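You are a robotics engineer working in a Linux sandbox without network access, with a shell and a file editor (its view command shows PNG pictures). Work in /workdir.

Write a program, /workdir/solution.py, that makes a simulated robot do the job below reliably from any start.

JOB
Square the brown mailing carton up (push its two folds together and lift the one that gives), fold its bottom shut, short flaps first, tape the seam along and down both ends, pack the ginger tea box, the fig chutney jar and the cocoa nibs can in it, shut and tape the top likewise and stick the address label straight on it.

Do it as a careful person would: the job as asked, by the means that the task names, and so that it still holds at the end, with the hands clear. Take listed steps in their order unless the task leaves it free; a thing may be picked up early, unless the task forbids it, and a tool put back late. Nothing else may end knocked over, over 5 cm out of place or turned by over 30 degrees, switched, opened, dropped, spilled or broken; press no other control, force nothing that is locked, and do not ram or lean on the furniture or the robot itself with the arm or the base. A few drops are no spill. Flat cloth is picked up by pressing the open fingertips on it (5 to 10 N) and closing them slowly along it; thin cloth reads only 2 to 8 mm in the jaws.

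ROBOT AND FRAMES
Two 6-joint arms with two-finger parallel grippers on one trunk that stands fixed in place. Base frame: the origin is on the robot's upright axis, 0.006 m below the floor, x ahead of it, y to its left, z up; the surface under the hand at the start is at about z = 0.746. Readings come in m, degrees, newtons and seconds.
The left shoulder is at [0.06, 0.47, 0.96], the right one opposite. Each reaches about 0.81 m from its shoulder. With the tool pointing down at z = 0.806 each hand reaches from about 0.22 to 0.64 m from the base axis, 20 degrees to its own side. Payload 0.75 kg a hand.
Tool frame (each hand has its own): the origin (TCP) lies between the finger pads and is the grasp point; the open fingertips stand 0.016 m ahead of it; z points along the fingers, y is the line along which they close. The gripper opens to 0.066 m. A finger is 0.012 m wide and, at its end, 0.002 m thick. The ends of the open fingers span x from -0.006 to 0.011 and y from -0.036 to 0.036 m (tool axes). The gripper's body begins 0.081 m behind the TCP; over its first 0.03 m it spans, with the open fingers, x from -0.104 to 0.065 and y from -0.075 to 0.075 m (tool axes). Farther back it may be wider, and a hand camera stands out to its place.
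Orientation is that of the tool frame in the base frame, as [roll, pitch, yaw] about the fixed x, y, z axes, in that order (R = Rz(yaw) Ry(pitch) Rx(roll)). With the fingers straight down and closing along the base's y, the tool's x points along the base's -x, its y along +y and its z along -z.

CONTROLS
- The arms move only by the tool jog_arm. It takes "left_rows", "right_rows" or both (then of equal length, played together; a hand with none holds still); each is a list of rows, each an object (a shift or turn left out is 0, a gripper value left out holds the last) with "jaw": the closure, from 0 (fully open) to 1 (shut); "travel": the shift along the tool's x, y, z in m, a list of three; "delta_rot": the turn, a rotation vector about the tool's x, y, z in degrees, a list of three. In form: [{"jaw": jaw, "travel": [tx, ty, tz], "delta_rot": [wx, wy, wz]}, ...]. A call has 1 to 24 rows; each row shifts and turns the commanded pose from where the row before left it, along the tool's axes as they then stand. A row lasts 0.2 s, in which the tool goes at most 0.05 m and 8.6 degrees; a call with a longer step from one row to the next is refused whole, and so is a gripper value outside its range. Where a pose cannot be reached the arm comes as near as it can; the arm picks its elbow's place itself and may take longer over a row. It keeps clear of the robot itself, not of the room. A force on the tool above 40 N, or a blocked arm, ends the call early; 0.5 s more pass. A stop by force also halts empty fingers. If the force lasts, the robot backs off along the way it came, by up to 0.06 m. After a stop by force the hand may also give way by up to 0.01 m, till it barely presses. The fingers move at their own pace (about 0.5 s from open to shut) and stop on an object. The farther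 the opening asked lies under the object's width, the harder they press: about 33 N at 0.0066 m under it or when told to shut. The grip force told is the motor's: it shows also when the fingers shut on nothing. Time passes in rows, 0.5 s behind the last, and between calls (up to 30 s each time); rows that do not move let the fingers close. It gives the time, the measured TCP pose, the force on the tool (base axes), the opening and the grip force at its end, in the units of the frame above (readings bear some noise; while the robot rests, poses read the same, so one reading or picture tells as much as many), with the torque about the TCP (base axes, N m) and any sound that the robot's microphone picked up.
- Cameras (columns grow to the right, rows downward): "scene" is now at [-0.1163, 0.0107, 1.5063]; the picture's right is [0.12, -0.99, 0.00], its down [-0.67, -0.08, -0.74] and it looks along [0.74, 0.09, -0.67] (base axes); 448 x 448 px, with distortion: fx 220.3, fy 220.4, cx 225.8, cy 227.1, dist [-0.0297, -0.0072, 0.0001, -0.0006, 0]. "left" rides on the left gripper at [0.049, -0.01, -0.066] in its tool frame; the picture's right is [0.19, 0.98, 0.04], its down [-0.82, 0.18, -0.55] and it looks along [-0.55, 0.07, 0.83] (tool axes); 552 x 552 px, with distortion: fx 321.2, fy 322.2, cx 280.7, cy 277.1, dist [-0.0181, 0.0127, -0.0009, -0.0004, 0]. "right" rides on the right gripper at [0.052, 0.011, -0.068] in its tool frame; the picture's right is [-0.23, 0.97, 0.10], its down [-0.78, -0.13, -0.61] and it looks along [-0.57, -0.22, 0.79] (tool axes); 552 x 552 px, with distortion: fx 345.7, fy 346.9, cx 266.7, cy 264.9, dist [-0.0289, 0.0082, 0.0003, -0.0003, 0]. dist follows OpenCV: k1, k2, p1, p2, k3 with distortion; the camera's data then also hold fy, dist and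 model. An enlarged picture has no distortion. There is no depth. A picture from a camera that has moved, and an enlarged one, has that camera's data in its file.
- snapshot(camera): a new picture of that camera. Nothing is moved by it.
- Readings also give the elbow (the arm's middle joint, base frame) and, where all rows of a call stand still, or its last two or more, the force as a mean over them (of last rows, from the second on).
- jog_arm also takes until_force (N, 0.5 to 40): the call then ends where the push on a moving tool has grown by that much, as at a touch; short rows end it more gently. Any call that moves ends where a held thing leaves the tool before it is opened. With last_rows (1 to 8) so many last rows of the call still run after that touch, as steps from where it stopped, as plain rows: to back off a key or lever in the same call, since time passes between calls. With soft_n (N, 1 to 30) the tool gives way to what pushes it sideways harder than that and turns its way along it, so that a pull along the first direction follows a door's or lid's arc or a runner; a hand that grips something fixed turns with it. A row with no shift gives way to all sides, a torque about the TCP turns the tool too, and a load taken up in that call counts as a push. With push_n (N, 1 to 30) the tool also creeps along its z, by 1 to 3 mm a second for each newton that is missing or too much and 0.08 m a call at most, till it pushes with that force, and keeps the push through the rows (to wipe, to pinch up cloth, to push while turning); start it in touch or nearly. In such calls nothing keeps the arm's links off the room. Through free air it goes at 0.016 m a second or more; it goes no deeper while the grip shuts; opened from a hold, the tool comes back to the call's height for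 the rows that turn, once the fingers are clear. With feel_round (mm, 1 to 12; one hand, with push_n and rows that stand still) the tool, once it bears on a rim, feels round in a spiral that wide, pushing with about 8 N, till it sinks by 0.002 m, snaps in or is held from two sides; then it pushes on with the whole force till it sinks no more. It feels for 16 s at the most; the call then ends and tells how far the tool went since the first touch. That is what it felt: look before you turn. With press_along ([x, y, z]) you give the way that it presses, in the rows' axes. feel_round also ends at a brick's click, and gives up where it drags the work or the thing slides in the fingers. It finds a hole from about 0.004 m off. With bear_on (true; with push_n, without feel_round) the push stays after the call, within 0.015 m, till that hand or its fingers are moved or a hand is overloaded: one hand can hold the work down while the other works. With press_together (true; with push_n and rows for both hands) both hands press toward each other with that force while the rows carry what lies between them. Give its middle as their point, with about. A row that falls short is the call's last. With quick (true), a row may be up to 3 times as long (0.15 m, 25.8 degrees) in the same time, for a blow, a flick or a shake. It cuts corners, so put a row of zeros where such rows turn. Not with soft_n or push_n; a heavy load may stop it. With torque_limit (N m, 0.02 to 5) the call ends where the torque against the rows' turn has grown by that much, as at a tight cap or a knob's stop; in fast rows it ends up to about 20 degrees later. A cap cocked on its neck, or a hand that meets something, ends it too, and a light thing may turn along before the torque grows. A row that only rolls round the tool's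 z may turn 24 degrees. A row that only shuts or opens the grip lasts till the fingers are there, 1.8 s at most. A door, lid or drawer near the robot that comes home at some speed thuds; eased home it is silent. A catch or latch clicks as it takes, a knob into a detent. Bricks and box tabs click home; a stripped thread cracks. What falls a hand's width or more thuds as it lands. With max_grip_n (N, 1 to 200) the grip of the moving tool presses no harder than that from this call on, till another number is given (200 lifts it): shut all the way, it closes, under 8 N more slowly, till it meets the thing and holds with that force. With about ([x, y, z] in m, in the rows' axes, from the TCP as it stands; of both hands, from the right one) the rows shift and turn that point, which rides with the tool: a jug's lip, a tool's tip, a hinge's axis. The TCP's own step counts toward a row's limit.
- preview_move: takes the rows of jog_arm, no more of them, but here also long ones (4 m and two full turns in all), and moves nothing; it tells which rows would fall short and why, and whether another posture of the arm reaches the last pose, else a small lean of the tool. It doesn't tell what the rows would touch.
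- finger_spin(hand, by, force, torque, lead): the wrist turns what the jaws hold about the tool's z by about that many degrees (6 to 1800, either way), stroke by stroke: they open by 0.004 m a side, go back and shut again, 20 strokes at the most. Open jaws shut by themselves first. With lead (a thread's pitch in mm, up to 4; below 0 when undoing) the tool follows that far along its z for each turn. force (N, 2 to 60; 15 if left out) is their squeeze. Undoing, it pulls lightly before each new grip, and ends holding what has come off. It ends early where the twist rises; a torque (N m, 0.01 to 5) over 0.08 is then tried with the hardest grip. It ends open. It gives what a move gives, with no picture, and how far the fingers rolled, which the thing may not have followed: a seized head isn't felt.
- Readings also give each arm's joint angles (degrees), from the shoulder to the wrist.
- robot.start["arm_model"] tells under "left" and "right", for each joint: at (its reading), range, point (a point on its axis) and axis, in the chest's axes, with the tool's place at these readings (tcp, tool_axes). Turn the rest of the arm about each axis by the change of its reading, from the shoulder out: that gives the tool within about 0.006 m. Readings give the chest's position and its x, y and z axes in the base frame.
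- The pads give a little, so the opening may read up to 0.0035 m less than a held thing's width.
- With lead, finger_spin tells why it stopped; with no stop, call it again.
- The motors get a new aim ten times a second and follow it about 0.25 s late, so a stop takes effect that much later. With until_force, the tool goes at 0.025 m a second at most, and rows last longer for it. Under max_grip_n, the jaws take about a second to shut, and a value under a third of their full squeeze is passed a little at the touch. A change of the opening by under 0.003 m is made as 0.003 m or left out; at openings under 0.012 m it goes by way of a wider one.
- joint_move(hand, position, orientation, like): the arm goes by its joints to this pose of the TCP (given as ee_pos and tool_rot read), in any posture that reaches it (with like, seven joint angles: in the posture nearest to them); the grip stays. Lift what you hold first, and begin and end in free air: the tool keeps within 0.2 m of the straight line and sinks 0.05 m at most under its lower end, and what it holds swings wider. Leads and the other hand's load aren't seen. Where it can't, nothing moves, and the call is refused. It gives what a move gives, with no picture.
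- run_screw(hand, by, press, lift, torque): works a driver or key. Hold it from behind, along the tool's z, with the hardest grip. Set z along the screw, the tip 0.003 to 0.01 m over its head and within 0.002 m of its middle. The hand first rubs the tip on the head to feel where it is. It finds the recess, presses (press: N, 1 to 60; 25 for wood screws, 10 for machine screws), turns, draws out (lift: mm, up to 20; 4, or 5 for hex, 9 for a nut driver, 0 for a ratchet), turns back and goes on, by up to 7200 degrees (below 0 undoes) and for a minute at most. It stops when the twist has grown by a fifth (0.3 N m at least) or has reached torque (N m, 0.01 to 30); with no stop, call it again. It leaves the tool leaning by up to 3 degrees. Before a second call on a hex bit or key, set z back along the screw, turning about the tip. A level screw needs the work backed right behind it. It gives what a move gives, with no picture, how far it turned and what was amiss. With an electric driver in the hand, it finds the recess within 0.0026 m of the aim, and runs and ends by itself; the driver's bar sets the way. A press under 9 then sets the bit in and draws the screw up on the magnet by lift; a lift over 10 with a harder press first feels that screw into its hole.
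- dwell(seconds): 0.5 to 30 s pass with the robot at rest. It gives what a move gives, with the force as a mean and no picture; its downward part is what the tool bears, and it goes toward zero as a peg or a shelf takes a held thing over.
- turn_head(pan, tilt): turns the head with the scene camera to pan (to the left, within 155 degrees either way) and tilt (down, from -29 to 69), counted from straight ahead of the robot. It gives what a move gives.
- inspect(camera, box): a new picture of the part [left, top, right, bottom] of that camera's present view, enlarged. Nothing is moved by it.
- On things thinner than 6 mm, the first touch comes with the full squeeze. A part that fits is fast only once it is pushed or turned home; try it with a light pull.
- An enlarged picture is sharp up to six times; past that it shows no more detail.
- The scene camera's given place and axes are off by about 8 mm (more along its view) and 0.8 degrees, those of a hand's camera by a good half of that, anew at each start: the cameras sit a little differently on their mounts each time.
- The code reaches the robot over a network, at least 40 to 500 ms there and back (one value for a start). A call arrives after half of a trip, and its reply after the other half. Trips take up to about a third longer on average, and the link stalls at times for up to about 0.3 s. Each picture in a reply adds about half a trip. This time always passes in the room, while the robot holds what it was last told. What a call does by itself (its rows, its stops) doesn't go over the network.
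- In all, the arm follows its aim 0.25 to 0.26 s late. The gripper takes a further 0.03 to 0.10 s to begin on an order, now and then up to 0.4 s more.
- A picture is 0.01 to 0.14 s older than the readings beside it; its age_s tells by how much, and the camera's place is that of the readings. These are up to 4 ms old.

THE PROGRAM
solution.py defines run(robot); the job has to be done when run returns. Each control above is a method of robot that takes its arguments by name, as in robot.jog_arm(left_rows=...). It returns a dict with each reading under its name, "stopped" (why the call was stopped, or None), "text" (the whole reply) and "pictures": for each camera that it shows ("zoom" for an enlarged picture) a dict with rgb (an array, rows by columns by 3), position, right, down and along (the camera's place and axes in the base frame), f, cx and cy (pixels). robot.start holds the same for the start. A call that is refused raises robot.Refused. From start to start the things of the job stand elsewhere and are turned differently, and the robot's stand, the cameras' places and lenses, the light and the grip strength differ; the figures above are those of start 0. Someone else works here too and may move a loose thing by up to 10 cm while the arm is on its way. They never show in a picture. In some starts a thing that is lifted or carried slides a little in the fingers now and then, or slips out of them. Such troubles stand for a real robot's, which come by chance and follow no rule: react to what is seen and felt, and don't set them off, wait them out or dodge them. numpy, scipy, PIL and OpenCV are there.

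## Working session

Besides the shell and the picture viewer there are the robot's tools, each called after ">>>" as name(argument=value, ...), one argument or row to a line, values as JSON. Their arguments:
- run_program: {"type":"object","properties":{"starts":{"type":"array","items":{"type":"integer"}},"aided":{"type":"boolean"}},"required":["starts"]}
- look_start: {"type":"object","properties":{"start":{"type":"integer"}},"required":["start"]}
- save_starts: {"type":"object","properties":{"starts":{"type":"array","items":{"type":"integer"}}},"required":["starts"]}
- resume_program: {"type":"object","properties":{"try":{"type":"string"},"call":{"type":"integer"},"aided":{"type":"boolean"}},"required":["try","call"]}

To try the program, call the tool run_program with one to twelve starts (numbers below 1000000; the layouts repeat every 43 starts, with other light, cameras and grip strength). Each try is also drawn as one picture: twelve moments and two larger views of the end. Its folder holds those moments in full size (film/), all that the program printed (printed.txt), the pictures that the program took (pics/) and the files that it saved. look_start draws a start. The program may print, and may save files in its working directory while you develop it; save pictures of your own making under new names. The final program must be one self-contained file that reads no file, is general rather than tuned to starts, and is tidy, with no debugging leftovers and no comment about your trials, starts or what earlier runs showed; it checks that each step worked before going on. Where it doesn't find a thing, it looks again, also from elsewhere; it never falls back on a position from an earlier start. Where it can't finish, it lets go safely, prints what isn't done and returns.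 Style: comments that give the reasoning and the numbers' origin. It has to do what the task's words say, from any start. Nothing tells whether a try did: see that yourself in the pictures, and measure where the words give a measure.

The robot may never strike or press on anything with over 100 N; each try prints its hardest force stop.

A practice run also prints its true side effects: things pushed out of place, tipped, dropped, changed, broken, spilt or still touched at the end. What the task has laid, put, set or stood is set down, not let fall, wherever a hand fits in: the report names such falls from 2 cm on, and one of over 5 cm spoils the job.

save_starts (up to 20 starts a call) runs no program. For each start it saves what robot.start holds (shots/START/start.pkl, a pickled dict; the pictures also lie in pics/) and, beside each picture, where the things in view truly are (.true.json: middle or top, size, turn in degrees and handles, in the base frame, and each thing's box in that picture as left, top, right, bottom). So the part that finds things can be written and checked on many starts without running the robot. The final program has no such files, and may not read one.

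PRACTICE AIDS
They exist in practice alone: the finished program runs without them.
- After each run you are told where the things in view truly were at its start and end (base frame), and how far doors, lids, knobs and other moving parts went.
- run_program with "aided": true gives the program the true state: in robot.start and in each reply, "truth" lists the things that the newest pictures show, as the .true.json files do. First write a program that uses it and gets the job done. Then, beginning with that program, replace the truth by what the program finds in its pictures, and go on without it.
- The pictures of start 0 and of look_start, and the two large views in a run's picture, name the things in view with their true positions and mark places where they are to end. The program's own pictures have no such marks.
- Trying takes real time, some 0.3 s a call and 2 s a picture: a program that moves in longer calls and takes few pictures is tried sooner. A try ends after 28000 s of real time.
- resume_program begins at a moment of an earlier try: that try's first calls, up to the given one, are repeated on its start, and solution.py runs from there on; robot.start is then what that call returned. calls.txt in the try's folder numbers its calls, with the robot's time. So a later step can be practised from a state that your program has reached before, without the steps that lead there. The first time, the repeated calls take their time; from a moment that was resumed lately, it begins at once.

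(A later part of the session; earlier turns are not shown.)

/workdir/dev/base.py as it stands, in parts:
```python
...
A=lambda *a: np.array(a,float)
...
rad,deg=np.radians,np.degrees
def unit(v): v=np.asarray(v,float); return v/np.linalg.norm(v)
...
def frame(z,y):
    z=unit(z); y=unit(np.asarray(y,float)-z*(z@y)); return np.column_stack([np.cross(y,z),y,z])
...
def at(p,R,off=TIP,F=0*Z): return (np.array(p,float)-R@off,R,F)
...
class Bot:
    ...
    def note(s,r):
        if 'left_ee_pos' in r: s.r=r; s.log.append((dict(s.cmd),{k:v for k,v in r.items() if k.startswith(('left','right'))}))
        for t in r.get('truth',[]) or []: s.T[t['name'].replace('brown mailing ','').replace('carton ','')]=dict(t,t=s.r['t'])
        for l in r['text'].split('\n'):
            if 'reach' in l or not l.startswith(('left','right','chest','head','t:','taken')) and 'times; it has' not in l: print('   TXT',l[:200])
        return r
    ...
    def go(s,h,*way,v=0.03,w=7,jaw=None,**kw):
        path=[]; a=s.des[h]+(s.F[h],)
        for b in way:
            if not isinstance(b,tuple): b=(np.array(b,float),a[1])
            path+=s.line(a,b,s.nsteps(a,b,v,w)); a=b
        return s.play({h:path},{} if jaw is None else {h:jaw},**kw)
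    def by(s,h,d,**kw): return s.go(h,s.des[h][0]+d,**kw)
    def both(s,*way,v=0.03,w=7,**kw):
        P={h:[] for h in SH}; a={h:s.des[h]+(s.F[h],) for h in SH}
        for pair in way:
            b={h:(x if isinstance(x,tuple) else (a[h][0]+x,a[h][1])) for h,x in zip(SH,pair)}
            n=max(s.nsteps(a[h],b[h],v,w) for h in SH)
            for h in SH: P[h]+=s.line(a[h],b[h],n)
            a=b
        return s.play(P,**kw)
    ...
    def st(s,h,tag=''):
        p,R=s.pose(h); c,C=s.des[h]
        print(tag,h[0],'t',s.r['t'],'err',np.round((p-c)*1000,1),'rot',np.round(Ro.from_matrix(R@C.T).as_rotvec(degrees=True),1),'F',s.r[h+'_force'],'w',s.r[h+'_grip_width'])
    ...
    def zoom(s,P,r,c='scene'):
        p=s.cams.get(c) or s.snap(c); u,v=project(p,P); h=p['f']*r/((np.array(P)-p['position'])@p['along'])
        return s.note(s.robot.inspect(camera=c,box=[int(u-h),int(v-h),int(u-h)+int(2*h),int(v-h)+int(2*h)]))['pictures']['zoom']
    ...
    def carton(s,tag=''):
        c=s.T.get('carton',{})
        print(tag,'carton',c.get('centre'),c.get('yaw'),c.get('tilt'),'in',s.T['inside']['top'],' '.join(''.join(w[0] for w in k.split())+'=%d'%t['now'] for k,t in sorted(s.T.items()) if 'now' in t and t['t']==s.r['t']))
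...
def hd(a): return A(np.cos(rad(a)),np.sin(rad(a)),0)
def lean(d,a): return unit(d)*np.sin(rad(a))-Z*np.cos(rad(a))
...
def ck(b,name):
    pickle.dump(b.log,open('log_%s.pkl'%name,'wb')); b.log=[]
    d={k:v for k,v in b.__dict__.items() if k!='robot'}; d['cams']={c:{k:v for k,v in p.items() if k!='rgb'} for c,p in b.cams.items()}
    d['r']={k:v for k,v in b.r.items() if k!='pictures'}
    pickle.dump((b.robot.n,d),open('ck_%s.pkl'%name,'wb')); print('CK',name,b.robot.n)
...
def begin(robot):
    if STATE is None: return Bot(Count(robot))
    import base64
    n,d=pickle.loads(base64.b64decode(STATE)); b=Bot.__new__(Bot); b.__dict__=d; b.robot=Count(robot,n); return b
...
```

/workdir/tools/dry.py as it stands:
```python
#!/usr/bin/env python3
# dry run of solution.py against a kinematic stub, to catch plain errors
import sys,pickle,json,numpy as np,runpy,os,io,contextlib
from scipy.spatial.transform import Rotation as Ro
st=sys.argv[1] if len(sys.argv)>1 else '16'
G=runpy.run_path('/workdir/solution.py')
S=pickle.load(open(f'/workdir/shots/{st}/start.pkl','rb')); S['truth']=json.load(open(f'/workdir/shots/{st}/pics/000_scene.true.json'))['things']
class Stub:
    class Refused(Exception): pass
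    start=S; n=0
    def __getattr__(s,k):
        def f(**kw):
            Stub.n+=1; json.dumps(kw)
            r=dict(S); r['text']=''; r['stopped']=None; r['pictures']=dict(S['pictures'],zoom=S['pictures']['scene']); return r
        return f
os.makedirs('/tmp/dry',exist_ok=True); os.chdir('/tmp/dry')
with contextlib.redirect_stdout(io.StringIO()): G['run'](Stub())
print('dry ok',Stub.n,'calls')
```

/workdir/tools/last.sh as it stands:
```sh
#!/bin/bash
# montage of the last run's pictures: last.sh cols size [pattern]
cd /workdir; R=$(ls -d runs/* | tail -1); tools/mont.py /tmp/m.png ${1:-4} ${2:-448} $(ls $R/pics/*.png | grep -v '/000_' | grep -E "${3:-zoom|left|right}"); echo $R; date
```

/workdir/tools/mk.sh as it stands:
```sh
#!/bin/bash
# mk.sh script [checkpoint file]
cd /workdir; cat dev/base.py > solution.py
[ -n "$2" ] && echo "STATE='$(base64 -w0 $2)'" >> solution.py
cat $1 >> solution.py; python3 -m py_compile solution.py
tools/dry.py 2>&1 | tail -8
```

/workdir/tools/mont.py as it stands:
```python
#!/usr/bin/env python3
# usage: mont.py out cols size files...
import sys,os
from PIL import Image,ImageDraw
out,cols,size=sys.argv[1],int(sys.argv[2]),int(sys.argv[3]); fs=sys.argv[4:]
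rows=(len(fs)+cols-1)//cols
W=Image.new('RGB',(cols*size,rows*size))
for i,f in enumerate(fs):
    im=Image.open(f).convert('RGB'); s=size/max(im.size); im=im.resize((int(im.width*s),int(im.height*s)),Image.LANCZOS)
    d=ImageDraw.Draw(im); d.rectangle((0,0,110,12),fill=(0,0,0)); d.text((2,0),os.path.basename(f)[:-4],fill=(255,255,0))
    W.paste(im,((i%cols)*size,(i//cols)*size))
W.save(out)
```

>>> resume_program(
  try="013_start16",
  call=9,
  aided=true,
)

```text
start 16: the program ran to its end; ended at 59 s after 16 calls; force stops 0; side effects: parcel label feed is still touched; picture: runs/014_start16/film.png
truly, at the start (base frame, m): brown mailing carton middle [0.44, -0.133, 0.739], turned -101.0 degrees; ginger tea box middle [0.271, 0.129, 0.766], turned -34.0 degrees; brown mailing carton inside top [0.396, -0.124, 0.815], turned -101.0 degrees; fig chutney jar middle [0.41, 0.119, 0.77], turned -80.0 degrees; cocoa nibs can middle [0.339, 0.207, 0.77], turned -114.0 degrees; address label middle [0.537, 0.135, 0.812], turned -70.0 degrees; brown mailing carton front bottom flap middle [0.352, -0.116, 0.739], turned to 0.0 degrees (shut 90.0, open 0.0); brown mailing carton back bottom flap middle [0.324, -0.263, 0.748], turned to 0.0 degrees (shut 90.0, open 0.0); brown mailing carton back wall middle [0.412, -0.28, 0.748], turned to 178.0 degrees (shut 90.0, open 0.0); brown mailing carton left bottom flap middle [0.363, -0.082, 0.745], turned to 0.0 degrees (shut 90.0, open 0.0); brown mailing carton left wall middle [0.446, -0.098, 0.745], turned to 2.0 degrees (shut 90.0, open 0.0); brown mailing carton front top flap middle [0.527, -0.149, 0.739], turned to 0.0 degrees (shut 90.0, open 0.0); brown mailing carton back top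 flap middle [0.499, -0.296, 0.748], turned to 0.0 degrees (shut 90.0, open 0.0); brown mailing carton left top flap middle [0.53, -0.114, 0.745], turned to 0.0 degrees (shut 90.0, open 0.0); label feeder middle [0.561, 0.144, 0.774], turned -70.0 degrees; carton leaflet middle [0.695, -0.222, 0.87], turned -92.0 degrees
truly, at the end (base frame, m): brown mailing carton middle [0.451, -0.131, 0.739], turned -100.0 degrees; ginger tea box middle [0.271, 0.129, 0.766], turned -34.0 degrees; brown mailing carton inside top [0.407, -0.123, 0.815], turned -100.0 degrees; fig chutney jar middle [0.41, 0.119, 0.77], turned -80.0 degrees; cocoa nibs can middle [0.339, 0.207, 0.77], turned -114.0 degrees; address label middle [0.536, 0.135, 0.812], turned -71.0 degrees; brown mailing carton left wall middle [0.457, -0.093, 0.762], turned to 15.3 degrees (shut 90.0, open 0.0); brown mailing carton back wall middle [0.426, -0.273, 0.782], turned to 164.7 degrees (shut 90.0, open 0.0); brown mailing carton left bottom flap middle [0.374, -0.079, 0.762], turned to 0.0 degrees (shut 90.0, open 0.0); brown mailing carton left top flap middle [0.541, -0.107, 0.762], turned to -0.0 degrees (shut 90.0, open 0.0); brown mailing carton back bottom flap middle [0.339, -0.258, 0.782], turned to 0.0 degrees (shut 90.0, open 0.0); brown mailing carton back top flap middle [0.514, -0.288, 0.782], turned to 0.0 degrees (shut 90.0, open 0.0); brown mailing carton front bottom flap middle [0.363, -0.116, 0.739], turned to 0.1 degrees (shut 90.0, open 0.0); brown mailing carton right bottom flap middle [0.336, -0.297, 0.758], turned to -0.0 degrees (shut 90.0, open 0.0); brown mailing carton front top flap middle [0.538, -0.146, 0.739], turned to 0.8 degrees (shut 90.0, open 0.0); label feeder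 middle [0.561, 0.144, 0.774], turned -71.0 degrees
truly, parts that move: brown mailing carton front bottom flap turns from 90 (shut) to 0 (open) degrees: 0 at the start, 0 to 0.1 on the way, 0.1 at the end; brown mailing carton back bottom flap turns from 90 (shut) to 0 (open) degrees: 0 at the start, 0 to 0 on the way, 0 at the end; brown mailing carton back wall turns from 90 (shut) to 0 (open) degrees: 178 at the start, 123.3 to 178 on the way, 164.7 at the end; brown mailing carton left bottom flap turns from 90 (shut) to 0 (open) degrees: 0 at the start, 0 to 0 on the way, 0 at the end; brown mailing carton left wall turns from 90 (shut) to 0 (open) degrees: 2 at the start, 2 to 56.7 on the way, 15.3 at the end; brown mailing carton front top flap turns from 90 (shut) to 0 (open) degrees: 0 at the start, 0 to 0.9 on the way, 0.8 at the end; brown mailing carton back top flap turns from 90 (shut) to 0 (open) degrees: 0 at the start, 0 to 0 on the way, 0 at the end; brown mailing carton left top flap turns from 90 (shut) to 0 (open) degrees: 0 at the start, 0 to 0 on the way, -0 at the end
55 carton [0.453, -0.137, 0.74] -101.0 1 in [0.41, -0.13, 0.817] bbf=0 btf=0 bw=123 fbf=0 ftf=0 lbf=0 ltf=0 lw=56 rbf=0 rtf=0 rw=56
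 l t 19.4 err [2.  0.3 0.2] rot [0.4 0.1 0.5] F [-17.4, 20.0, 5.2] w 0.0659
 r t 19.4 err [0.5 1.  1.2] rot [ 0.1 -0.3 -0.1] F [-1.6, -4.8, -5.0] w 0.0659
rel carton [0.451, -0.131, 0.739] -100.0 0 in [0.407, -0.123, 0.815] bbf=0 btf=0 bw=164 fbf=0 ftf=0 lbf=0 ltf=0 lw=15 rbf=0 rtf=0 rw=15
 l t 21.2 err [-0.3  1.5 -5.3] rot [ 0.2  0.3 -0.1] F [1.3, -2.1, -5.8] w 0.0659
 r t 21.2 err [ 1.3  0.8 -0.2] rot [ 0.  -0.1  0.2] F [11.2, 1.7, -4.9] w 0.0659
regrip carton [0.451, -0.131, 0.739] -100.0 0 in [0.407, -0.123, 0.815] bbf=0 btf=0 bw=164 fbf=0 ftf=0 lbf=0 ltf=0 lw=15 rbf=0
 l t 23.6 err [0.8 1.  0.8] rot [ 0.1 -0.  -0.1] F [1.6, -2.5, 2.5] w 0.0659
 r t 23.6 err [ 0.6  0.3 -1.1] rot [-0.1  0.1  0.2] F [-10.2, -2.7, 2.2] w 0.0659
90 carton [0.451, -0.131, 0.739] -100.0 0 in [0.407, -0.123, 0.815] bbf=0 btf=0 bw=164 fbf=0 ftf=0 lbf=0 ltf=0 lw=15 rbf=0
 l t 28.5 err [-3.8 -2.  -4.8] rot [-0.   0.5 -0.5] F [12.8, -11.4, -8.8] w 0.0659
 r t 28.5 err [0.9 2.8 0.3] rot [ 0.2 -0.4 -0. ] F [-10.7, -5.8, -1.9] w 0.0659
rel carton [0.451, -0.131, 0.739] -100.0 0 in [0.407, -0.123, 0.815] bbf=0 btf=0 bw=164 fbf=0 ftf=0 lbf=0 ltf=0 lw=15 rbf=0
 l t 30.2 err [-5.9 -3.2 -6.5] rot [ 0.   0.3 -0.8] F [14.8, -14.9, -10.1] w 0.0659
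 r t 30.2 err [0.7 1.7 1.7] rot [ 0.1 -0.2 -0.2] F [12.1, 4.7, -2.4] w 0.0659
100 carton [0.451, -0.131, 0.739] -100.0 0 in [0.407, -0.123, 0.815] bbf=0 btf=0 bw=164 fbf=0 ftf=0 lbf=0 ltf=0 lw=15 rbf=0
 l t 33.7 err [-7.  -5.6 -2.4] rot [-0.2 -0.1 -1.1] F [14.9, -14.2, -8.8] w 0.0659
 r t 33.7 err [0.  3.9 0.9] rot [ 0.2 -0.5  0.1] F [-11.1, -5.7, -1.0] w 0.0659
rel carton [0.451, -0.131, 0.739] -100.0 0 in [0.407, -0.123, 0.815] bbf=0 btf=0 bw=164 fbf=0 ftf=0 lbf=0 ltf=0 lw=15 rbf=0
 l t 37.4 err [-8.5 -4.9 -5.6] rot [-0.   0.1 -1.3] F [5.5, -9.4, -6.5] w 0.0659
 r t 37.4 err [ 3.4  1.9 -0.5] rot [ 0.3 -0.4 -0.1] F [8.9, 4.3, -4.2] w 0.0659
wait carton [0.451, -0.131, 0.739] -100.0 0 in [0.407, -0.123, 0.815] bbf=0 btf=0 bw=164 fbf=0 ftf=0 lbf=0 ltf=0 lw=15 rbf=0
 l t 58.5 err [-8.6 -4.7 -5.8] rot [ 0.   0.2 -1.3] F [4.1, -8.7, -6.8] w 0.0659
 r t 58.5 err [3.5 1.9 0.2] rot [ 0.3 -0.4 -0.1] F [10.5, 4.6, -4.3] w 0.0659
CK sq 25
```

```bash
cd /workdir; tools/last.sh
```

```text
runs/014_start16
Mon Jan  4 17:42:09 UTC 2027
```

View /tmp/m.png

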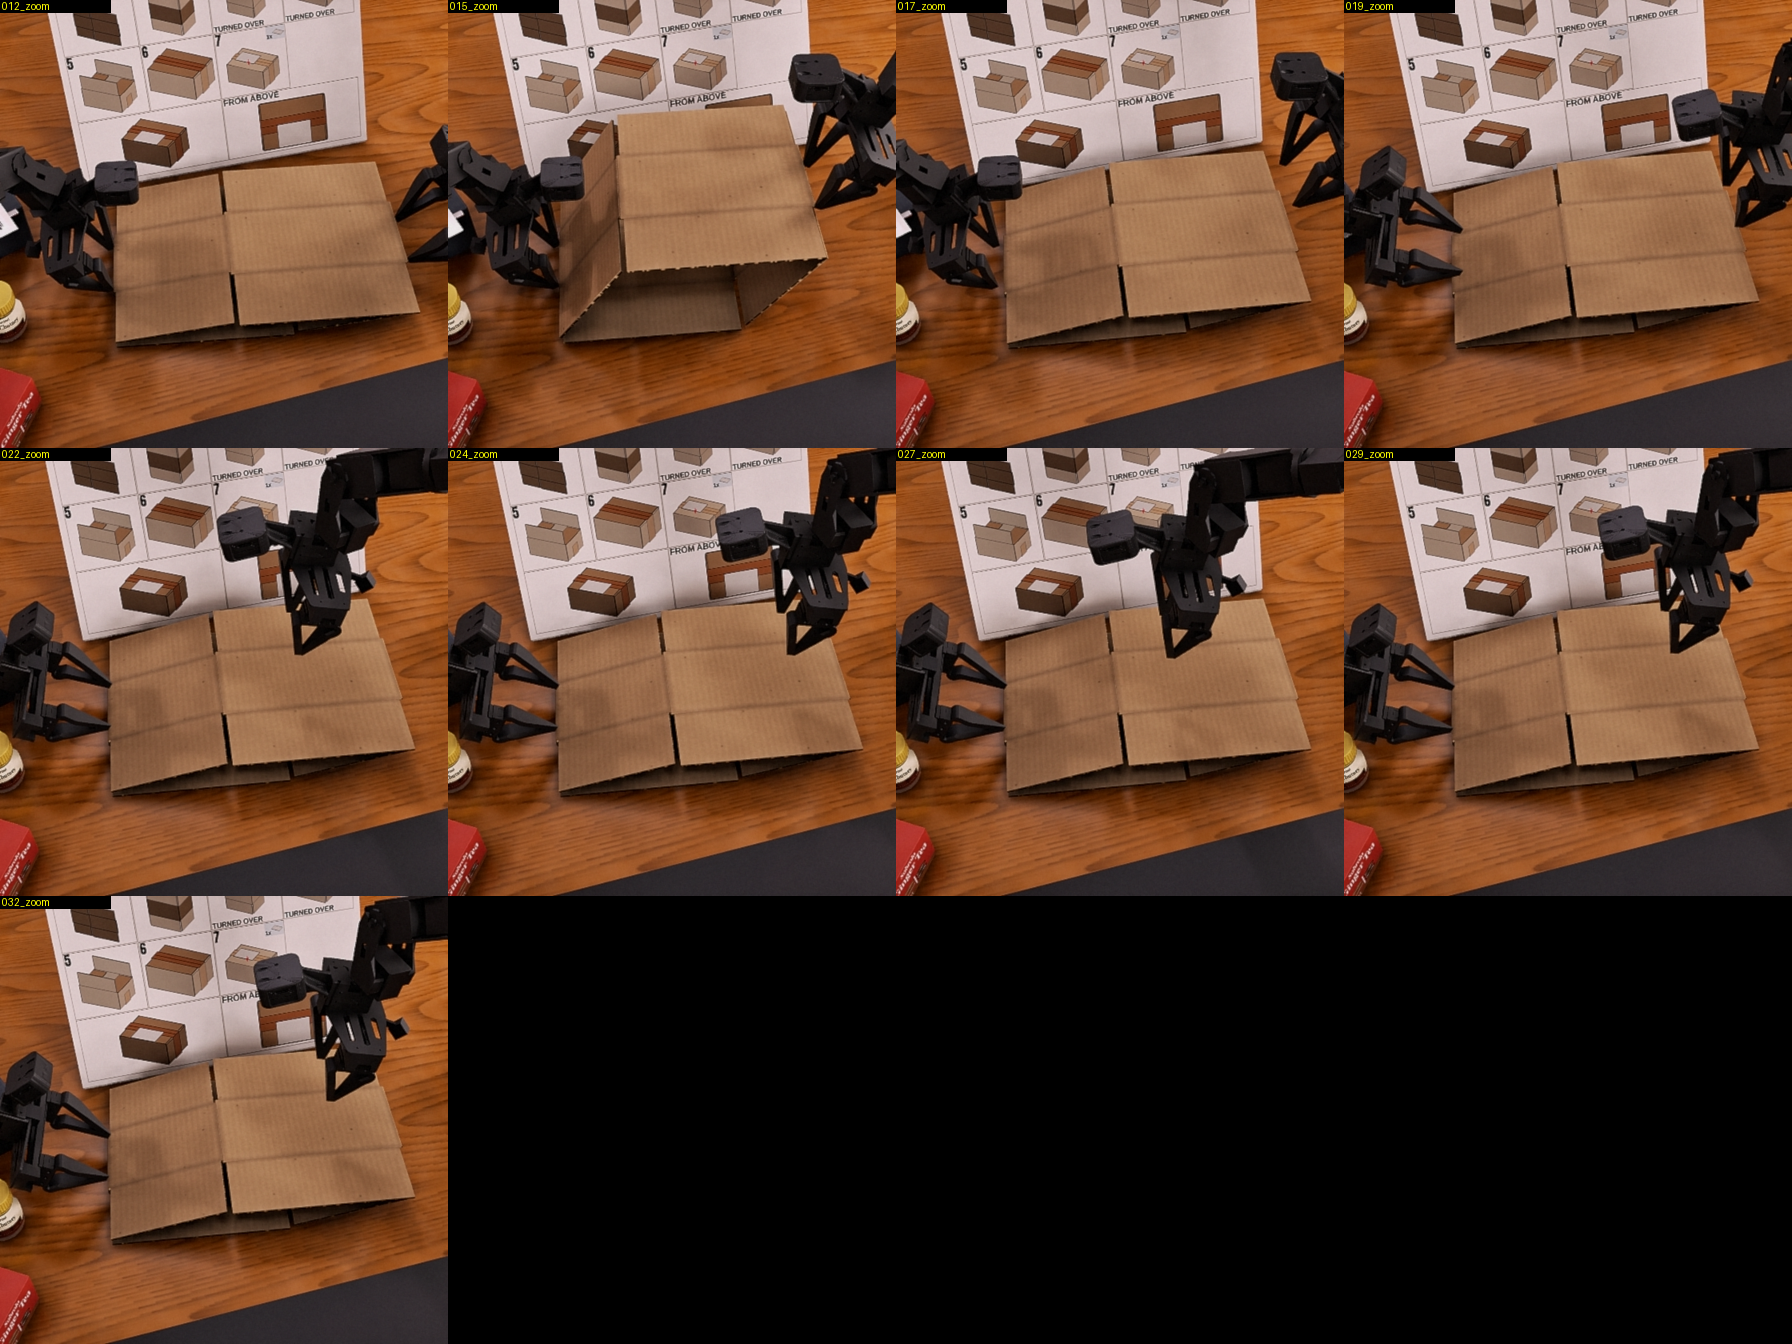

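```bash
cd /workdir; cat > dev/e7.py <<'E'
def run(robot):
    b=begin(robot); c=b.T['carton']; zt=b.zt
    u=hd(c['yaw']); v=np.cross(Z,u); C=A(*c['centre'][:2],zt)
    def look(tag): b.zoom(C+u*.08+Z*.08,.27); b.carton(tag); b.st('left'); b.st('right')
    RL=lambda t: frame(lean(u,t),v); RR=lambda t: frame(lean(-u,t),-v)
    UPC=A(-.003,0,.016); SIDE=A(-.008,0,0)
    w=lambda a: u*np.cos(rad(a))+Z*np.sin(rad(a))
    I=np.interp
    def arc(a,k=None,f=None):
        k=a if k is None else k
        L=C-u*.1104+Z*.0035+(u*.07-v*.04)*I(k,[15,55],[0,1]); B=L+u*.2208
        F=B+w(a)*.1503; d=unit(F-L)*(I(k,[10,30,50,60],[8,4,4,2]) if f is None else f); s=I(k,[55,75],[0,1]); t=I(k,[45,85],[25,53]); hc=.012*np.sin(rad(t))-.0035
        return (at(L+w(a)*hc*s+Z*hc*(1-s)+w(a+90)*.0035*s,RL(t),UPC,u*(d@u)-2*Z),
                at(F+w(a-90)*.0035*s,RR(I(k,[15,50,70],[46,30,12])),UPC*(1-s)+SIDE*s,-d))
    b.both(*[arc(a) for a in np.arange(10,75.1,2.5)]); look('75')
    b.both(*[arc(a) for a in np.arange(75,90.1,2.5)]); look('90')
    ck(b,'sq90')
    b.both(*[arc(a,100,0) for a in np.arange(90,69,-2.5)]); look('back70')
    b.both(*[arc(a,100) for a in np.arange(70,102.6,2.5)]); look('102')
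    b.both(*[arc(a,100,0) for a in np.arange(100,69,-2.5)]); look('back70')
    b.both(*[arc(a,100) for a in np.arange(70,102.6,2.5)]); b.note(b.robot.dwell(seconds=10)); look('102')
    b.both(*[arc(a,100,0) for a in np.arange(100,69,-2.5)]); look('back70')
    b.both(*[arc(a,100,0) for a in np.arange(70,49,-2.5)]); look('back50')
    b.note(b.robot.dwell(seconds=20)); look('wait')
    ck(b,'sq')
E
tools/mk.sh dev/e7.py runs/013_start16/ck_sq.pkl
```

```text
dry ok 20 calls
```

>>> resume_program(
  try="013_start16",
  call=9,
  aided=true,
)

```text
start 16: the program ran to its end; ended at 78 s after 20 calls; force stops 0; side effects: parcel is still touched; parcel right is still touched; parcel left is still touched; parcel right bottom is still touched; picture: runs/015_start16/film.png
truly, at the start (base frame, m): brown mailing carton middle [0.44, -0.133, 0.739], turned -101.0 degrees; ginger tea box middle [0.271, 0.129, 0.766], turned -34.0 degrees; brown mailing carton inside top [0.396, -0.124, 0.815], turned -101.0 degrees; fig chutney jar middle [0.41, 0.119, 0.77], turned -80.0 degrees; cocoa nibs can middle [0.339, 0.207, 0.77], turned -114.0 degrees; address label middle [0.537, 0.135, 0.812], turned -70.0 degrees; brown mailing carton front bottom flap middle [0.352, -0.116, 0.739], turned to 0.0 degrees (shut 90.0, open 0.0); brown mailing carton back bottom flap middle [0.324, -0.263, 0.748], turned to 0.0 degrees (shut 90.0, open 0.0); brown mailing carton back wall middle [0.412, -0.28, 0.748], turned to 178.0 degrees (shut 90.0, open 0.0); brown mailing carton left bottom flap middle [0.363, -0.082, 0.745], turned to 0.0 degrees (shut 90.0, open 0.0); brown mailing carton left wall middle [0.446, -0.098, 0.745], turned to 2.0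 degrees (shut 90.0, open 0.0); brown mailing carton front top flap middle [0.527, -0.149, 0.739], turned to 0.0 degrees (shut 90.0, open 0.0); brown mailing carton back top flap middle [0.499, -0.296, 0.748], turned to 0.0 degrees (shut 90.0, open 0.0); brown mailing carton left top flap middle [0.53, -0.114, 0.745], turned to 0.0 degrees (shut 90.0, open 0.0); label feeder middle [0.561, 0.144, 0.774], turned -70.0 degrees; carton leaflet middle [0.695, -0.222, 0.87], turned -92.0 degrees
truly, at the end (base frame, m): brown mailing carton middle [0.411, -0.192, 0.742], turned -100.0 degrees; ginger tea box middle [0.271, 0.129, 0.766], turned -34.0 degrees; brown mailing carton inside top [0.366, -0.186, 0.818], turned -100.0 degrees; fig chutney jar middle [0.41, 0.119, 0.77], turned -80.0 degrees; cocoa nibs can middle [0.339, 0.207, 0.77], turned -114.0 degrees; address label middle [0.537, 0.135, 0.812], turned -70.0 degrees; brown mailing carton left wall middle [0.42, -0.137, 0.798], turned to 43.4 degrees (shut 90.0, open 0.0); brown mailing carton right wall middle [0.381, -0.356, 0.789], turned to 43.4 degrees (shut 90.0, open 0.0); brown mailing carton right bottom flap middle [0.298, -0.341, 0.789], turned to 0.1 degrees (shut 90.0, open 0.0); brown mailing carton left bottom flap middle [0.337, -0.122, 0.798], turned to 0.0 degrees (shut 90.0, open 0.0); brown mailing carton back wall middle [0.391, -0.302, 0.846], turned to 136.6 degrees (shut 90.0, open 0.0); brown mailing carton left top flap middle [0.504, -0.152, 0.798], turned to 0.0 degrees (shut 90.0, open 0.0); brown mailing carton back bottom flap middle [0.304, -0.286, 0.846], turned to 0.0 degrees (shut 90.0, open 0.0); brown mailing carton right top flap middle [0.465, -0.371, 0.789], turned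 to -0.0 degrees (shut 90.0, open 0.0); brown mailing carton front bottom flap middle [0.323, -0.176, 0.742], turned to 0.4 degrees (shut 90.0, open 0.0); brown mailing carton back top flap middle [0.479, -0.317, 0.846], turned to 0.0 degrees (shut 90.0, open 0.0)
truly, parts that move: brown mailing carton front bottom flap turns from 90 (shut) to 0 (open) degrees: 0 at the start, 0 to 0.4 on the way, 0.4 at the end; brown mailing carton back bottom flap turns from 90 (shut) to 0 (open) degrees: 0 at the start, 0 to 0 on the way, 0 at the end; brown mailing carton back wall turns from 90 (shut) to 0 (open) degrees: 178 at the start, 76.7 to 178 on the way, 136.6 at the end; brown mailing carton left bottom flap turns from 90 (shut) to 0 (open) degrees: 0 at the start, 0 to 0 on the way, 0 at the end; brown mailing carton left wall turns from 90 (shut) to 0 (open) degrees: 2 at the start, 2 to 103.3 on the way, 43.4 at the end; brown mailing carton front top flap turns from 90 (shut) to 0 (open) degrees: 0 at the start, 0 to 0.3 on the way, 0.3 at the end; brown mailing carton back top flap turns from 90 (shut) to 0 (open) degrees: 0 at the start, 0 to 0 on the way, 0 at the end; brown mailing carton left top flap turns from 90 (shut) to 0 (open) degrees: 0 at the start, 0 to 0 on the way, 0 at the end
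r [ 9.   6.1 -1.7] rot [0.4 0.  1.1] F [15.6, -7.2, -3.5] w 0.0659
 r t 21.9 err [ 6.1 -3.4 10.8] rot [-0.1 -1.8 -1.1] F [-16.8, -12.5, 20.9] w 0.0659
90 carton [0.41, -0.19, 0.742] -99.0 2 in [0.366, -0.185, 0.819] bbf=0 btf=0 bw=91 fbf=0 lbf=0 ltf=0 lw=88 rbf=0 rtf=0 rw=88
 l t 24.4 err [8.1 5.4 0.1] rot [0.3 0.  0.9] F [0.6, 4.3, 4.6] w 0.0659
 r t 24.4 err [ 6.   2.2 14.5] rot [ 0.7 -2.2 -0. ] F [-11.6, -7.8, 22.3] w 0.0659
CK sq90 14
back70 carton [0.41, -0.19, 0.742] -99.0 2 in [0.366, -0.185, 0.818] bbf=0 btf=0 bw=115 fbf=0 lbf=0 ltf=0 lw=65 rbf=0 rtf=0 rw=65
 l t 27.3 err [ 8.8  7.6 -0.5] rot [ 0.3 -0.   1. ] F [-9.4, 16.9, 7.8] w 0.0659
 r t 27.3 err [ 7.1 -2.9  9.5] rot [ 0.2 -1.7 -0.5] F [7.5, -2.5, 9.8] w 0.0659
102 carton [0.41, -0.19, 0.743] -99.0 2 in [0.366, -0.186, 0.819] bbf=0 btf=0 bw=77 fbf=0 lbf=0 ltf=0 lw=102 rbf=1 rtf=0 rw=102
 l t 31.2 err [7.5 4.3 0.2] rot [-0.4  0.2  1. ] F [12.2, -3.9, -1.7] w 0.0659
 r t 31.2 err [ 5.9  5.8 16.5] rot [ 1.4 -2.4 -0.7] F [-13.5, -8.4, 23.5] w 0.0659
back70 carton [0.41, -0.19, 0.742] -99.0 2 in [0.366, -0.185, 0.818] bbf=0 btf=0 bw=113 fbf=0 lbf=0 ltf=0 lw=66 rbf=0 rtf=0 rw=66
 l t 35.0 err [ 8.7  7.4 -1.5] rot [ 0.3 -0.   0.8] F [-7.3, 16.8, 9.9] w 0.0659
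 r t 35.0 err [ 7.  -1.9  9.8] rot [ 0.4 -1.8 -0.9] F [6.8, -3.1, 12.0] w 0.0659
102 carton [0.411, -0.192, 0.743] -99.0 2 in [0.367, -0.188, 0.82] bbf=0 btf=0 bw=76 fbf=0 lbf=0 ltf=0 lw=103 rbf=1 rtf=0 rw=103
 l t 49.6 err [7.9 3.8 0.6] rot [-0.3  0.6  1.3] F [4.3, 3.2, 0.7] w 0.0655
 r t 49.6 err [ 6.8  4.4 15.8] rot [ 1.2 -2.1 -0.5] F [-14.6, -10.9, 22.4] w 0.0659
back70 carton [0.411, -0.192, 0.742] -99.0 2 in [0.366, -0.187, 0.818] bbf=0 btf=0 bw=113 fbf=0 lbf=0 ltf=0 lw=66 rbf=0 rtf=0 rw=66
 l t 53.3 err [ 7.5  5.7 -0.7] rot [ 0.3 -0.1  0.7] F [-9.7, 16.7, 9.0] w 0.0659
 r t 53.3 err [ 7.1 -1.6 10.9] rot [ 0.2 -2.2 -0.7] F [8.1, -2.3, 10.6] w 0.0659
back50 carton [0.411, -0.192, 0.742] -100.0 2 in [0.367, -0.186, 0.818] bbf=0 btf=0 bw=136 fbf=0 lbf=0 ltf=0 lw=43 rbf=0 rtf=0 rw=43
 l t 56.2 err [ 9.9  6.8 -0.3] rot [ 0.3 -0.2  0.9] F [-12.7, 20.2, 11.0] w 0.0659
 r t 56.2 err [ 5.8 -5.1  1.8] rot [-0.3 -1.  -1.3] F [4.9, -6.9, 13.1] w 0.0659
wait carton [0.411, -0.192, 0.742] -100.0 2 in [0.366, -0.186, 0.818] bbf=0 btf=0 bw=136 fbf=0 lbf=0 ltf=0 lw=43 rbf=0 rtf=0 rw=43
 l t 77.4 err [ 9.7  7.  -1.4] rot [ 0.3 -0.1  0.9] F [-12.1, 19.9, 10.2] w 0.0659
 r t 77.4 err [ 5.1 -5.2  1.4] rot [-0.4 -0.9 -1.2] F [2.1, -6.7, 11.9] w 0.0659
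CK sq 29
```

```bash
cd /workdir; tools/last.sh 5 380
```

```text
runs/015_start16
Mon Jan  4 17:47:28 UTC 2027
```

View /tmp/m.png

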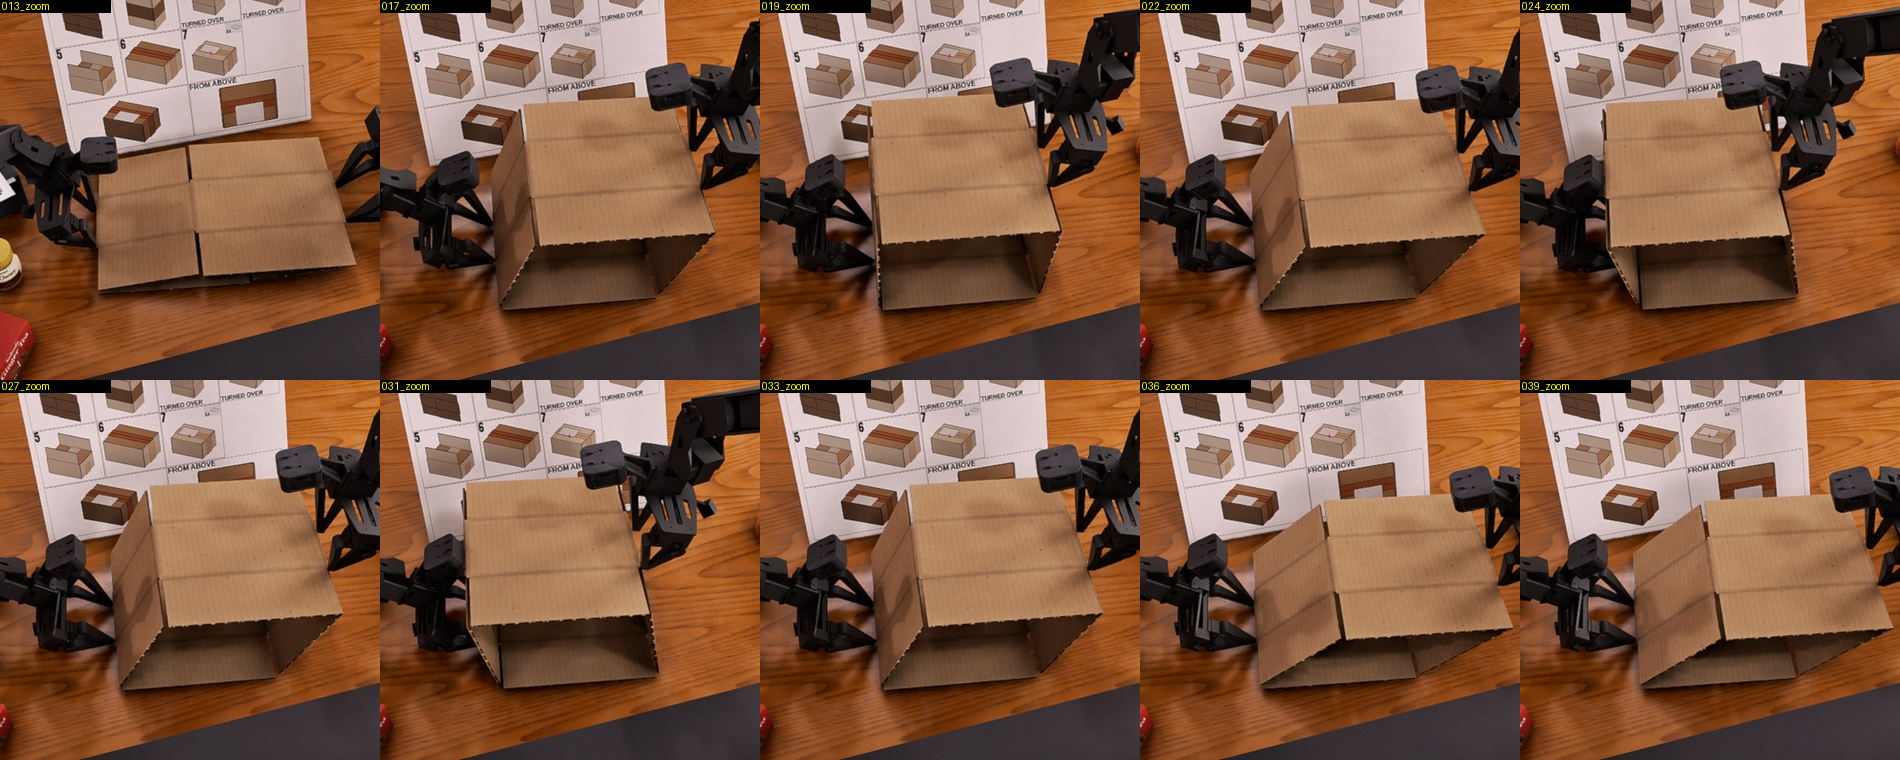

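```bash
cd /workdir; cat > dev/e7.py <<'E'
def run(robot):
    b=begin(robot); c=b.T['carton']; zt=b.zt
    u=hd(c['yaw']); v=np.cross(Z,u); C=A(*c['centre'][:2],zt)
    def look(tag): b.zoom(C+u*.08+Z*.08,.27); b.carton(tag); b.st('left'); b.st('right')
    RL=lambda t: frame(lean(u,t),v); RR=lambda t: frame(lean(-u,t),-v)
    UPC=A(-.003,0,.016)
    w=lambda a: u*np.cos(rad(a))+Z*np.sin(rad(a))
    I=np.interp
    def arc(a,k=None,f=None):
        k=a if k is None else k
        L=C-u*.1104+Z*.0035+(u*.07-v*.04)*I(k,[15,55],[0,1]); B=L+u*.2208
        F=B+w(a)*.1503; f=I(k,[10,30],[8,4]); t=I(k,[45,85],[25,53]); hc=.012*np.sin(rad(t))-.0035
        return (at(L+Z*hc,RL(t),UPC,u*f*max(.3,np.cos(rad(a)))-2*Z),
                at(F,RR(I(k,[15,50,70],[46,30,20])),UPC,-w(a)*f))
    b.both(*[arc(a) for a in np.arange(10,102.6,2.5)]); look('102')
    ck(b,'sq102')
    b.by('right',u*.03+Z*.03,v=.005); look('rel')
    b.note(b.robot.dwell(seconds=10)); look('wait')
    b.by('left',-u*.02+Z*.01,v=.005); look('rel')
    ck(b,'sq')
E
tools/mk.sh dev/e7.py runs/013_start16/ck_sq.pkl
```

```text
dry ok 9 calls
```

>>> resume_program(
  try="013_start16",
  call=9,
  aided=true,
)

```text
start 16: the program ran to its end; ended at 41 s after 9 calls; force stops 0; side effects: none; picture: runs/016_start16/film.png
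truly, at the start (base frame, m): brown mailing carton middle [0.44, -0.133, 0.739], turned -101.0 degrees; ginger tea box middle [0.271, 0.129, 0.766], turned -34.0 degrees; brown mailing carton inside top [0.396, -0.124, 0.815], turned -101.0 degrees; fig chutney jar middle [0.41, 0.119, 0.77], turned -80.0 degrees; cocoa nibs can middle [0.339, 0.207, 0.77], turned -114.0 degrees; address label middle [0.537, 0.135, 0.812], turned -70.0 degrees; brown mailing carton front bottom flap middle [0.352, -0.116, 0.739], turned to 0.0 degrees (shut 90.0, open 0.0); brown mailing carton back bottom flap middle [0.324, -0.263, 0.748], turned to 0.0 degrees (shut 90.0, open 0.0); brown mailing carton back wall middle [0.412, -0.28, 0.748], turned to 178.0 degrees (shut 90.0, open 0.0); brown mailing carton left bottom flap middle [0.363, -0.082, 0.745], turned to 0.0 degrees (shut 90.0, open 0.0); brown mailing carton left wall middle [0.446, -0.098, 0.745], turned to 2.0 degrees (shut 90.0, open 0.0); brown mailing carton front top flap middle [0.527, -0.149, 0.739], turned to 0.0 degrees (shut 90.0, open 0.0); brown mailing carton back top flap middle [0.499, -0.296, 0.748], turned to 0.0 degrees (shut 90.0, open 0.0); brown mailing carton left top flap middle [0.53, -0.114, 0.745], turned to 0.0 degrees (shut 90.0, open 0.0); label feeder middle [0.561, 0.144, 0.774], turned -70.0 degrees; carton leaflet middle [0.695, -0.222, 0.87], turned -92.0 degrees
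truly, at the end (base frame, m): brown mailing carton middle [0.411, -0.209, 0.739], turned -96.0 degrees; ginger tea box middle [0.271, 0.129, 0.766], turned -34.0 degrees; brown mailing carton inside top [0.367, -0.205, 0.815], turned -96.0 degrees; fig chutney jar middle [0.41, 0.119, 0.77], turned -80.0 degrees; cocoa nibs can middle [0.339, 0.207, 0.77], turned -114.0 degrees; address label middle [0.537, 0.135, 0.812], turned -70.0 degrees; brown mailing carton back wall middle [0.399, -0.318, 0.845], turned to 136.9 degrees (shut 90.0, open 0.0); brown mailing carton back bottom flap middle [0.311, -0.308, 0.845], turned to 0.0 degrees (shut 90.0, open 0.0); brown mailing carton left wall middle [0.417, -0.153, 0.793], turned to 43.1 degrees (shut 90.0, open 0.0); brown mailing carton left bottom flap middle [0.333, -0.144, 0.793], turned to 0.0 degrees (shut 90.0, open 0.0); brown mailing carton left top flap middle [0.502, -0.163, 0.793], turned to 0.0 degrees (shut 90.0, open 0.0); brown mailing carton back top flap middle [0.487, -0.328, 0.845], turned to 0.0 degrees (shut 90.0, open 0.0); brown mailing carton right bottom flap middle [0.308, -0.365, 0.79], turned to 0.0 degrees (shut 90.0, open 0.0); brown mailing carton front bottom flap middle [0.323, -0.2, 0.739], turned to 0.9 degrees (shut 90.0, open 0.0); brown mailing carton front top flap middle [0.499, -0.219, 0.739], turned to 0.9 degrees (shut 90.0, open 0.0); label feeder middle [0.561, 0.144, 0.774], turned -70.0 degrees
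truly, parts that move: brown mailing carton front bottom flap turns from 90 (shut) to 0 (open) degrees: 0 at the start, 0 to 0.9 on the way, 0.9 at the end; brown mailing carton back bottom flap turns from 90 (shut) to 0 (open) degrees: 0 at the start, 0 to 0 on the way, 0 at the end; brown mailing carton back wall turns from 90 (shut) to 0 (open) degrees: 178 at the start, 77.9 to 178 on the way, 136.9 at the end; brown mailing carton left bottom flap turns from 90 (shut) to 0 (open) degrees: 0 at the start, 0 to 0 on the way, 0 at the end; brown mailing carton left wall turns from 90 (shut) to 0 (open) degrees: 2 at the start, 2 to 102.1 on the way, 43.1 at the end; brown mailing carton front top flap turns from 90 (shut) to 0 (open) degrees: 0 at the start, 0 to 0.9 on the way, 0.9 at the end; brown mailing carton back top flap turns from 90 (shut) to 0 (open) degrees: 0 at the start, 0 to 0 on the way, 0 at the end; brown mailing carton left top flap turns from 90 (shut) to 0 (open) degrees: 0 at the start, 0 to 0 on the way, 0 at the end
102 carton [0.404, -0.195, 0.743] -100.0 2 in [0.361, -0.191, 0.821] bbf=0 bw=77 fbf=0 ftf=0 lbf=0 ltf=0 lw=102 rbf=0 rtf=0 rw=102
 l t 24.0 err [ 5.2  4.1 -0.2] rot [-0.   0.3  0.8] F [0.7, 4.7, 4.4] w 0.0655
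 r t 24.0 err [ 1.3 -3.9  2.6] rot [-0.3 -0.4  0. ] F [-13.4, -10.4, 11.3] w 0.0659
CK sq102 12
rel carton [0.411, -0.209, 0.739] -96.0 0 in [0.367, -0.205, 0.815] bbf=0 btf=0 bw=136 fbf=0 ftf=0 lbf=0 ltf=0 lw=43 rbf=0 rw=43
 l t 26.9 err [ 4.3  3.5 -0.2] rot [-0.   0.   0.5] F [0.0, 2.3, 6.7] w 0.0655
 r t 26.9 err [-0.2  0.3 -1. ] rot [-0.3  0.  -0.1] F [7.0, 3.9, -3.5] w 0.0659
wait carton [0.411, -0.209, 0.739] -96.0 0 in [0.367, -0.205, 0.815] bbf=0 btf=0 bw=136 fbf=0 ftf=0 lbf=0 ltf=0 lw=43 rbf=0 rw=43
 l t 37.9 err [ 4.3  3.5 -0.2] rot [-0.   0.   0.5] F [1.1, 4.4, 7.5] w 0.0655
 r t 37.9 err [-0.2 -0.3 -0.4] rot [-0.3 -0.  -0.1] F [6.3, 3.5, -3.4] w 0.0659
rel carton [0.411, -0.209, 0.739] -96.0 0 in [0.367, -0.205, 0.815] bbf=0 btf=0 bw=136 fbf=0 ftf=0 lbf=0 ltf=0 lw=43 rbf=0 rw=43
 l t 40.0 err [-0.2  0.4 -5.2] rot [ 0.4  0.5 -0. ] F [11.2, -12.3, -8.8] w 0.0659
 r t 40.0 err [-0.2 -0.3 -0.4] rot [-0.3 -0.  -0.1] F [8.3, 2.8, -4.1] w 0.0659
CK sq 18
```

```bash
cd /workdir; tools/last.sh 5 380
```

```text
runs/016_start16
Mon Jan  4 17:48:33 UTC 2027
```

View /tmp/m.png

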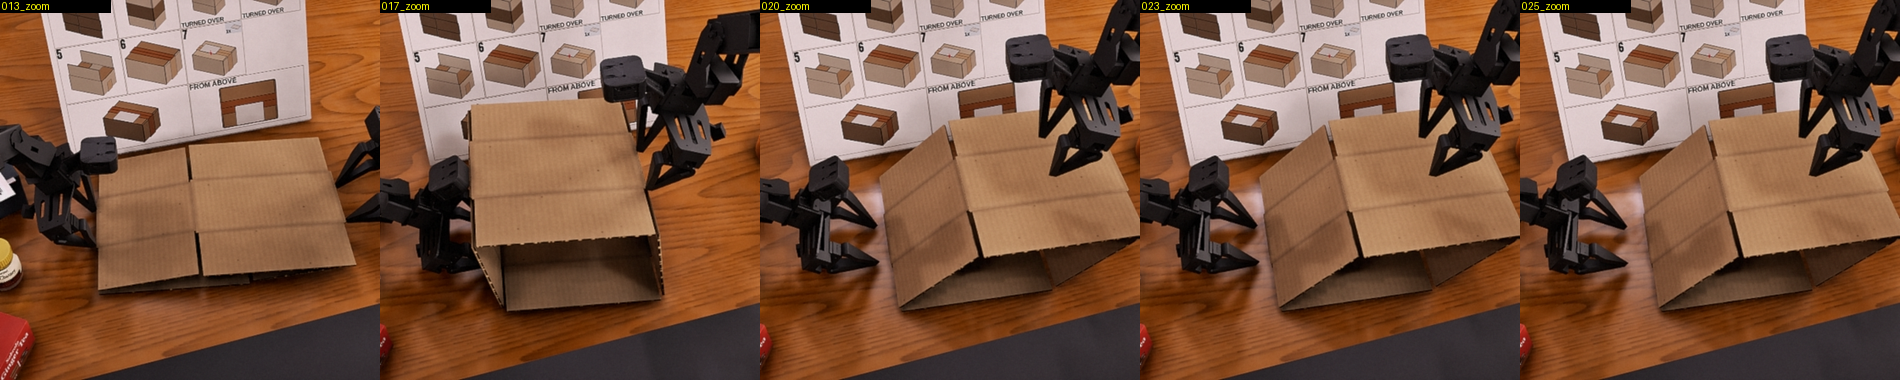

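```bash
cd /workdir; cat > dev/e8.py <<'E'
def run(robot):
    b=begin(robot); c=b.T['carton']; zt=b.zt
    u=hd(c['yaw']); v=np.cross(Z,u); C=A(*c['centre'][:2],zt); C0=C.copy()
    def look(tag): b.zoom(C0+Z*.08,.27); b.carton(tag); b.st('right')
    RR=lambda t: frame(lean(-u,t),-v)
    UPC=A(-.003,0,.016)
    w=lambda a: u*np.cos(rad(a))+Z*np.sin(rad(a))
    I=np.interp
    p=b.des['left'][0]; b.go('left',p-u*.03+Z*.02,p-u*.06+Z*.12,p-u*.2+Z*.2); look('left off')
    B=C+u*.1104+Z*.0035
    def arc(a):
        F=B+w(a)*.1503+u*max(0,np.cos(rad(125))-np.cos(rad(a)))*.15
        return at(F,RR(20),UPC,-w(a)*I(a,[102,120],[4,0]))
    b.go('right',*[arc(a) for a in np.arange(105,135.1,2.5)]); look('135')
    ck(b,'135')
    b.go('right',*[arc(a) for a in np.arange(135,160.1,2.5)]); look('160')
    c=b.T['carton']; p=b.des['right'][0]
    b.go('right',*[p+(w(a)-w(160))*.15+Z*(160-a)*.0003 for a in np.arange(160,120,-2)]); look('back120')
    b.go('right',*[p+(w(a)-w(160))*.15+Z*(160-a)*.0003 for a in np.arange(120,90,-2)]); look('back90')
    b.note(b.robot.dwell(seconds=10)); look('wait')
    ck(b,'sq')
E
tools/mk.sh dev/e8.py runs/016_start16/ck_sq102.pkl
```

```text
dry ok 12 calls
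```

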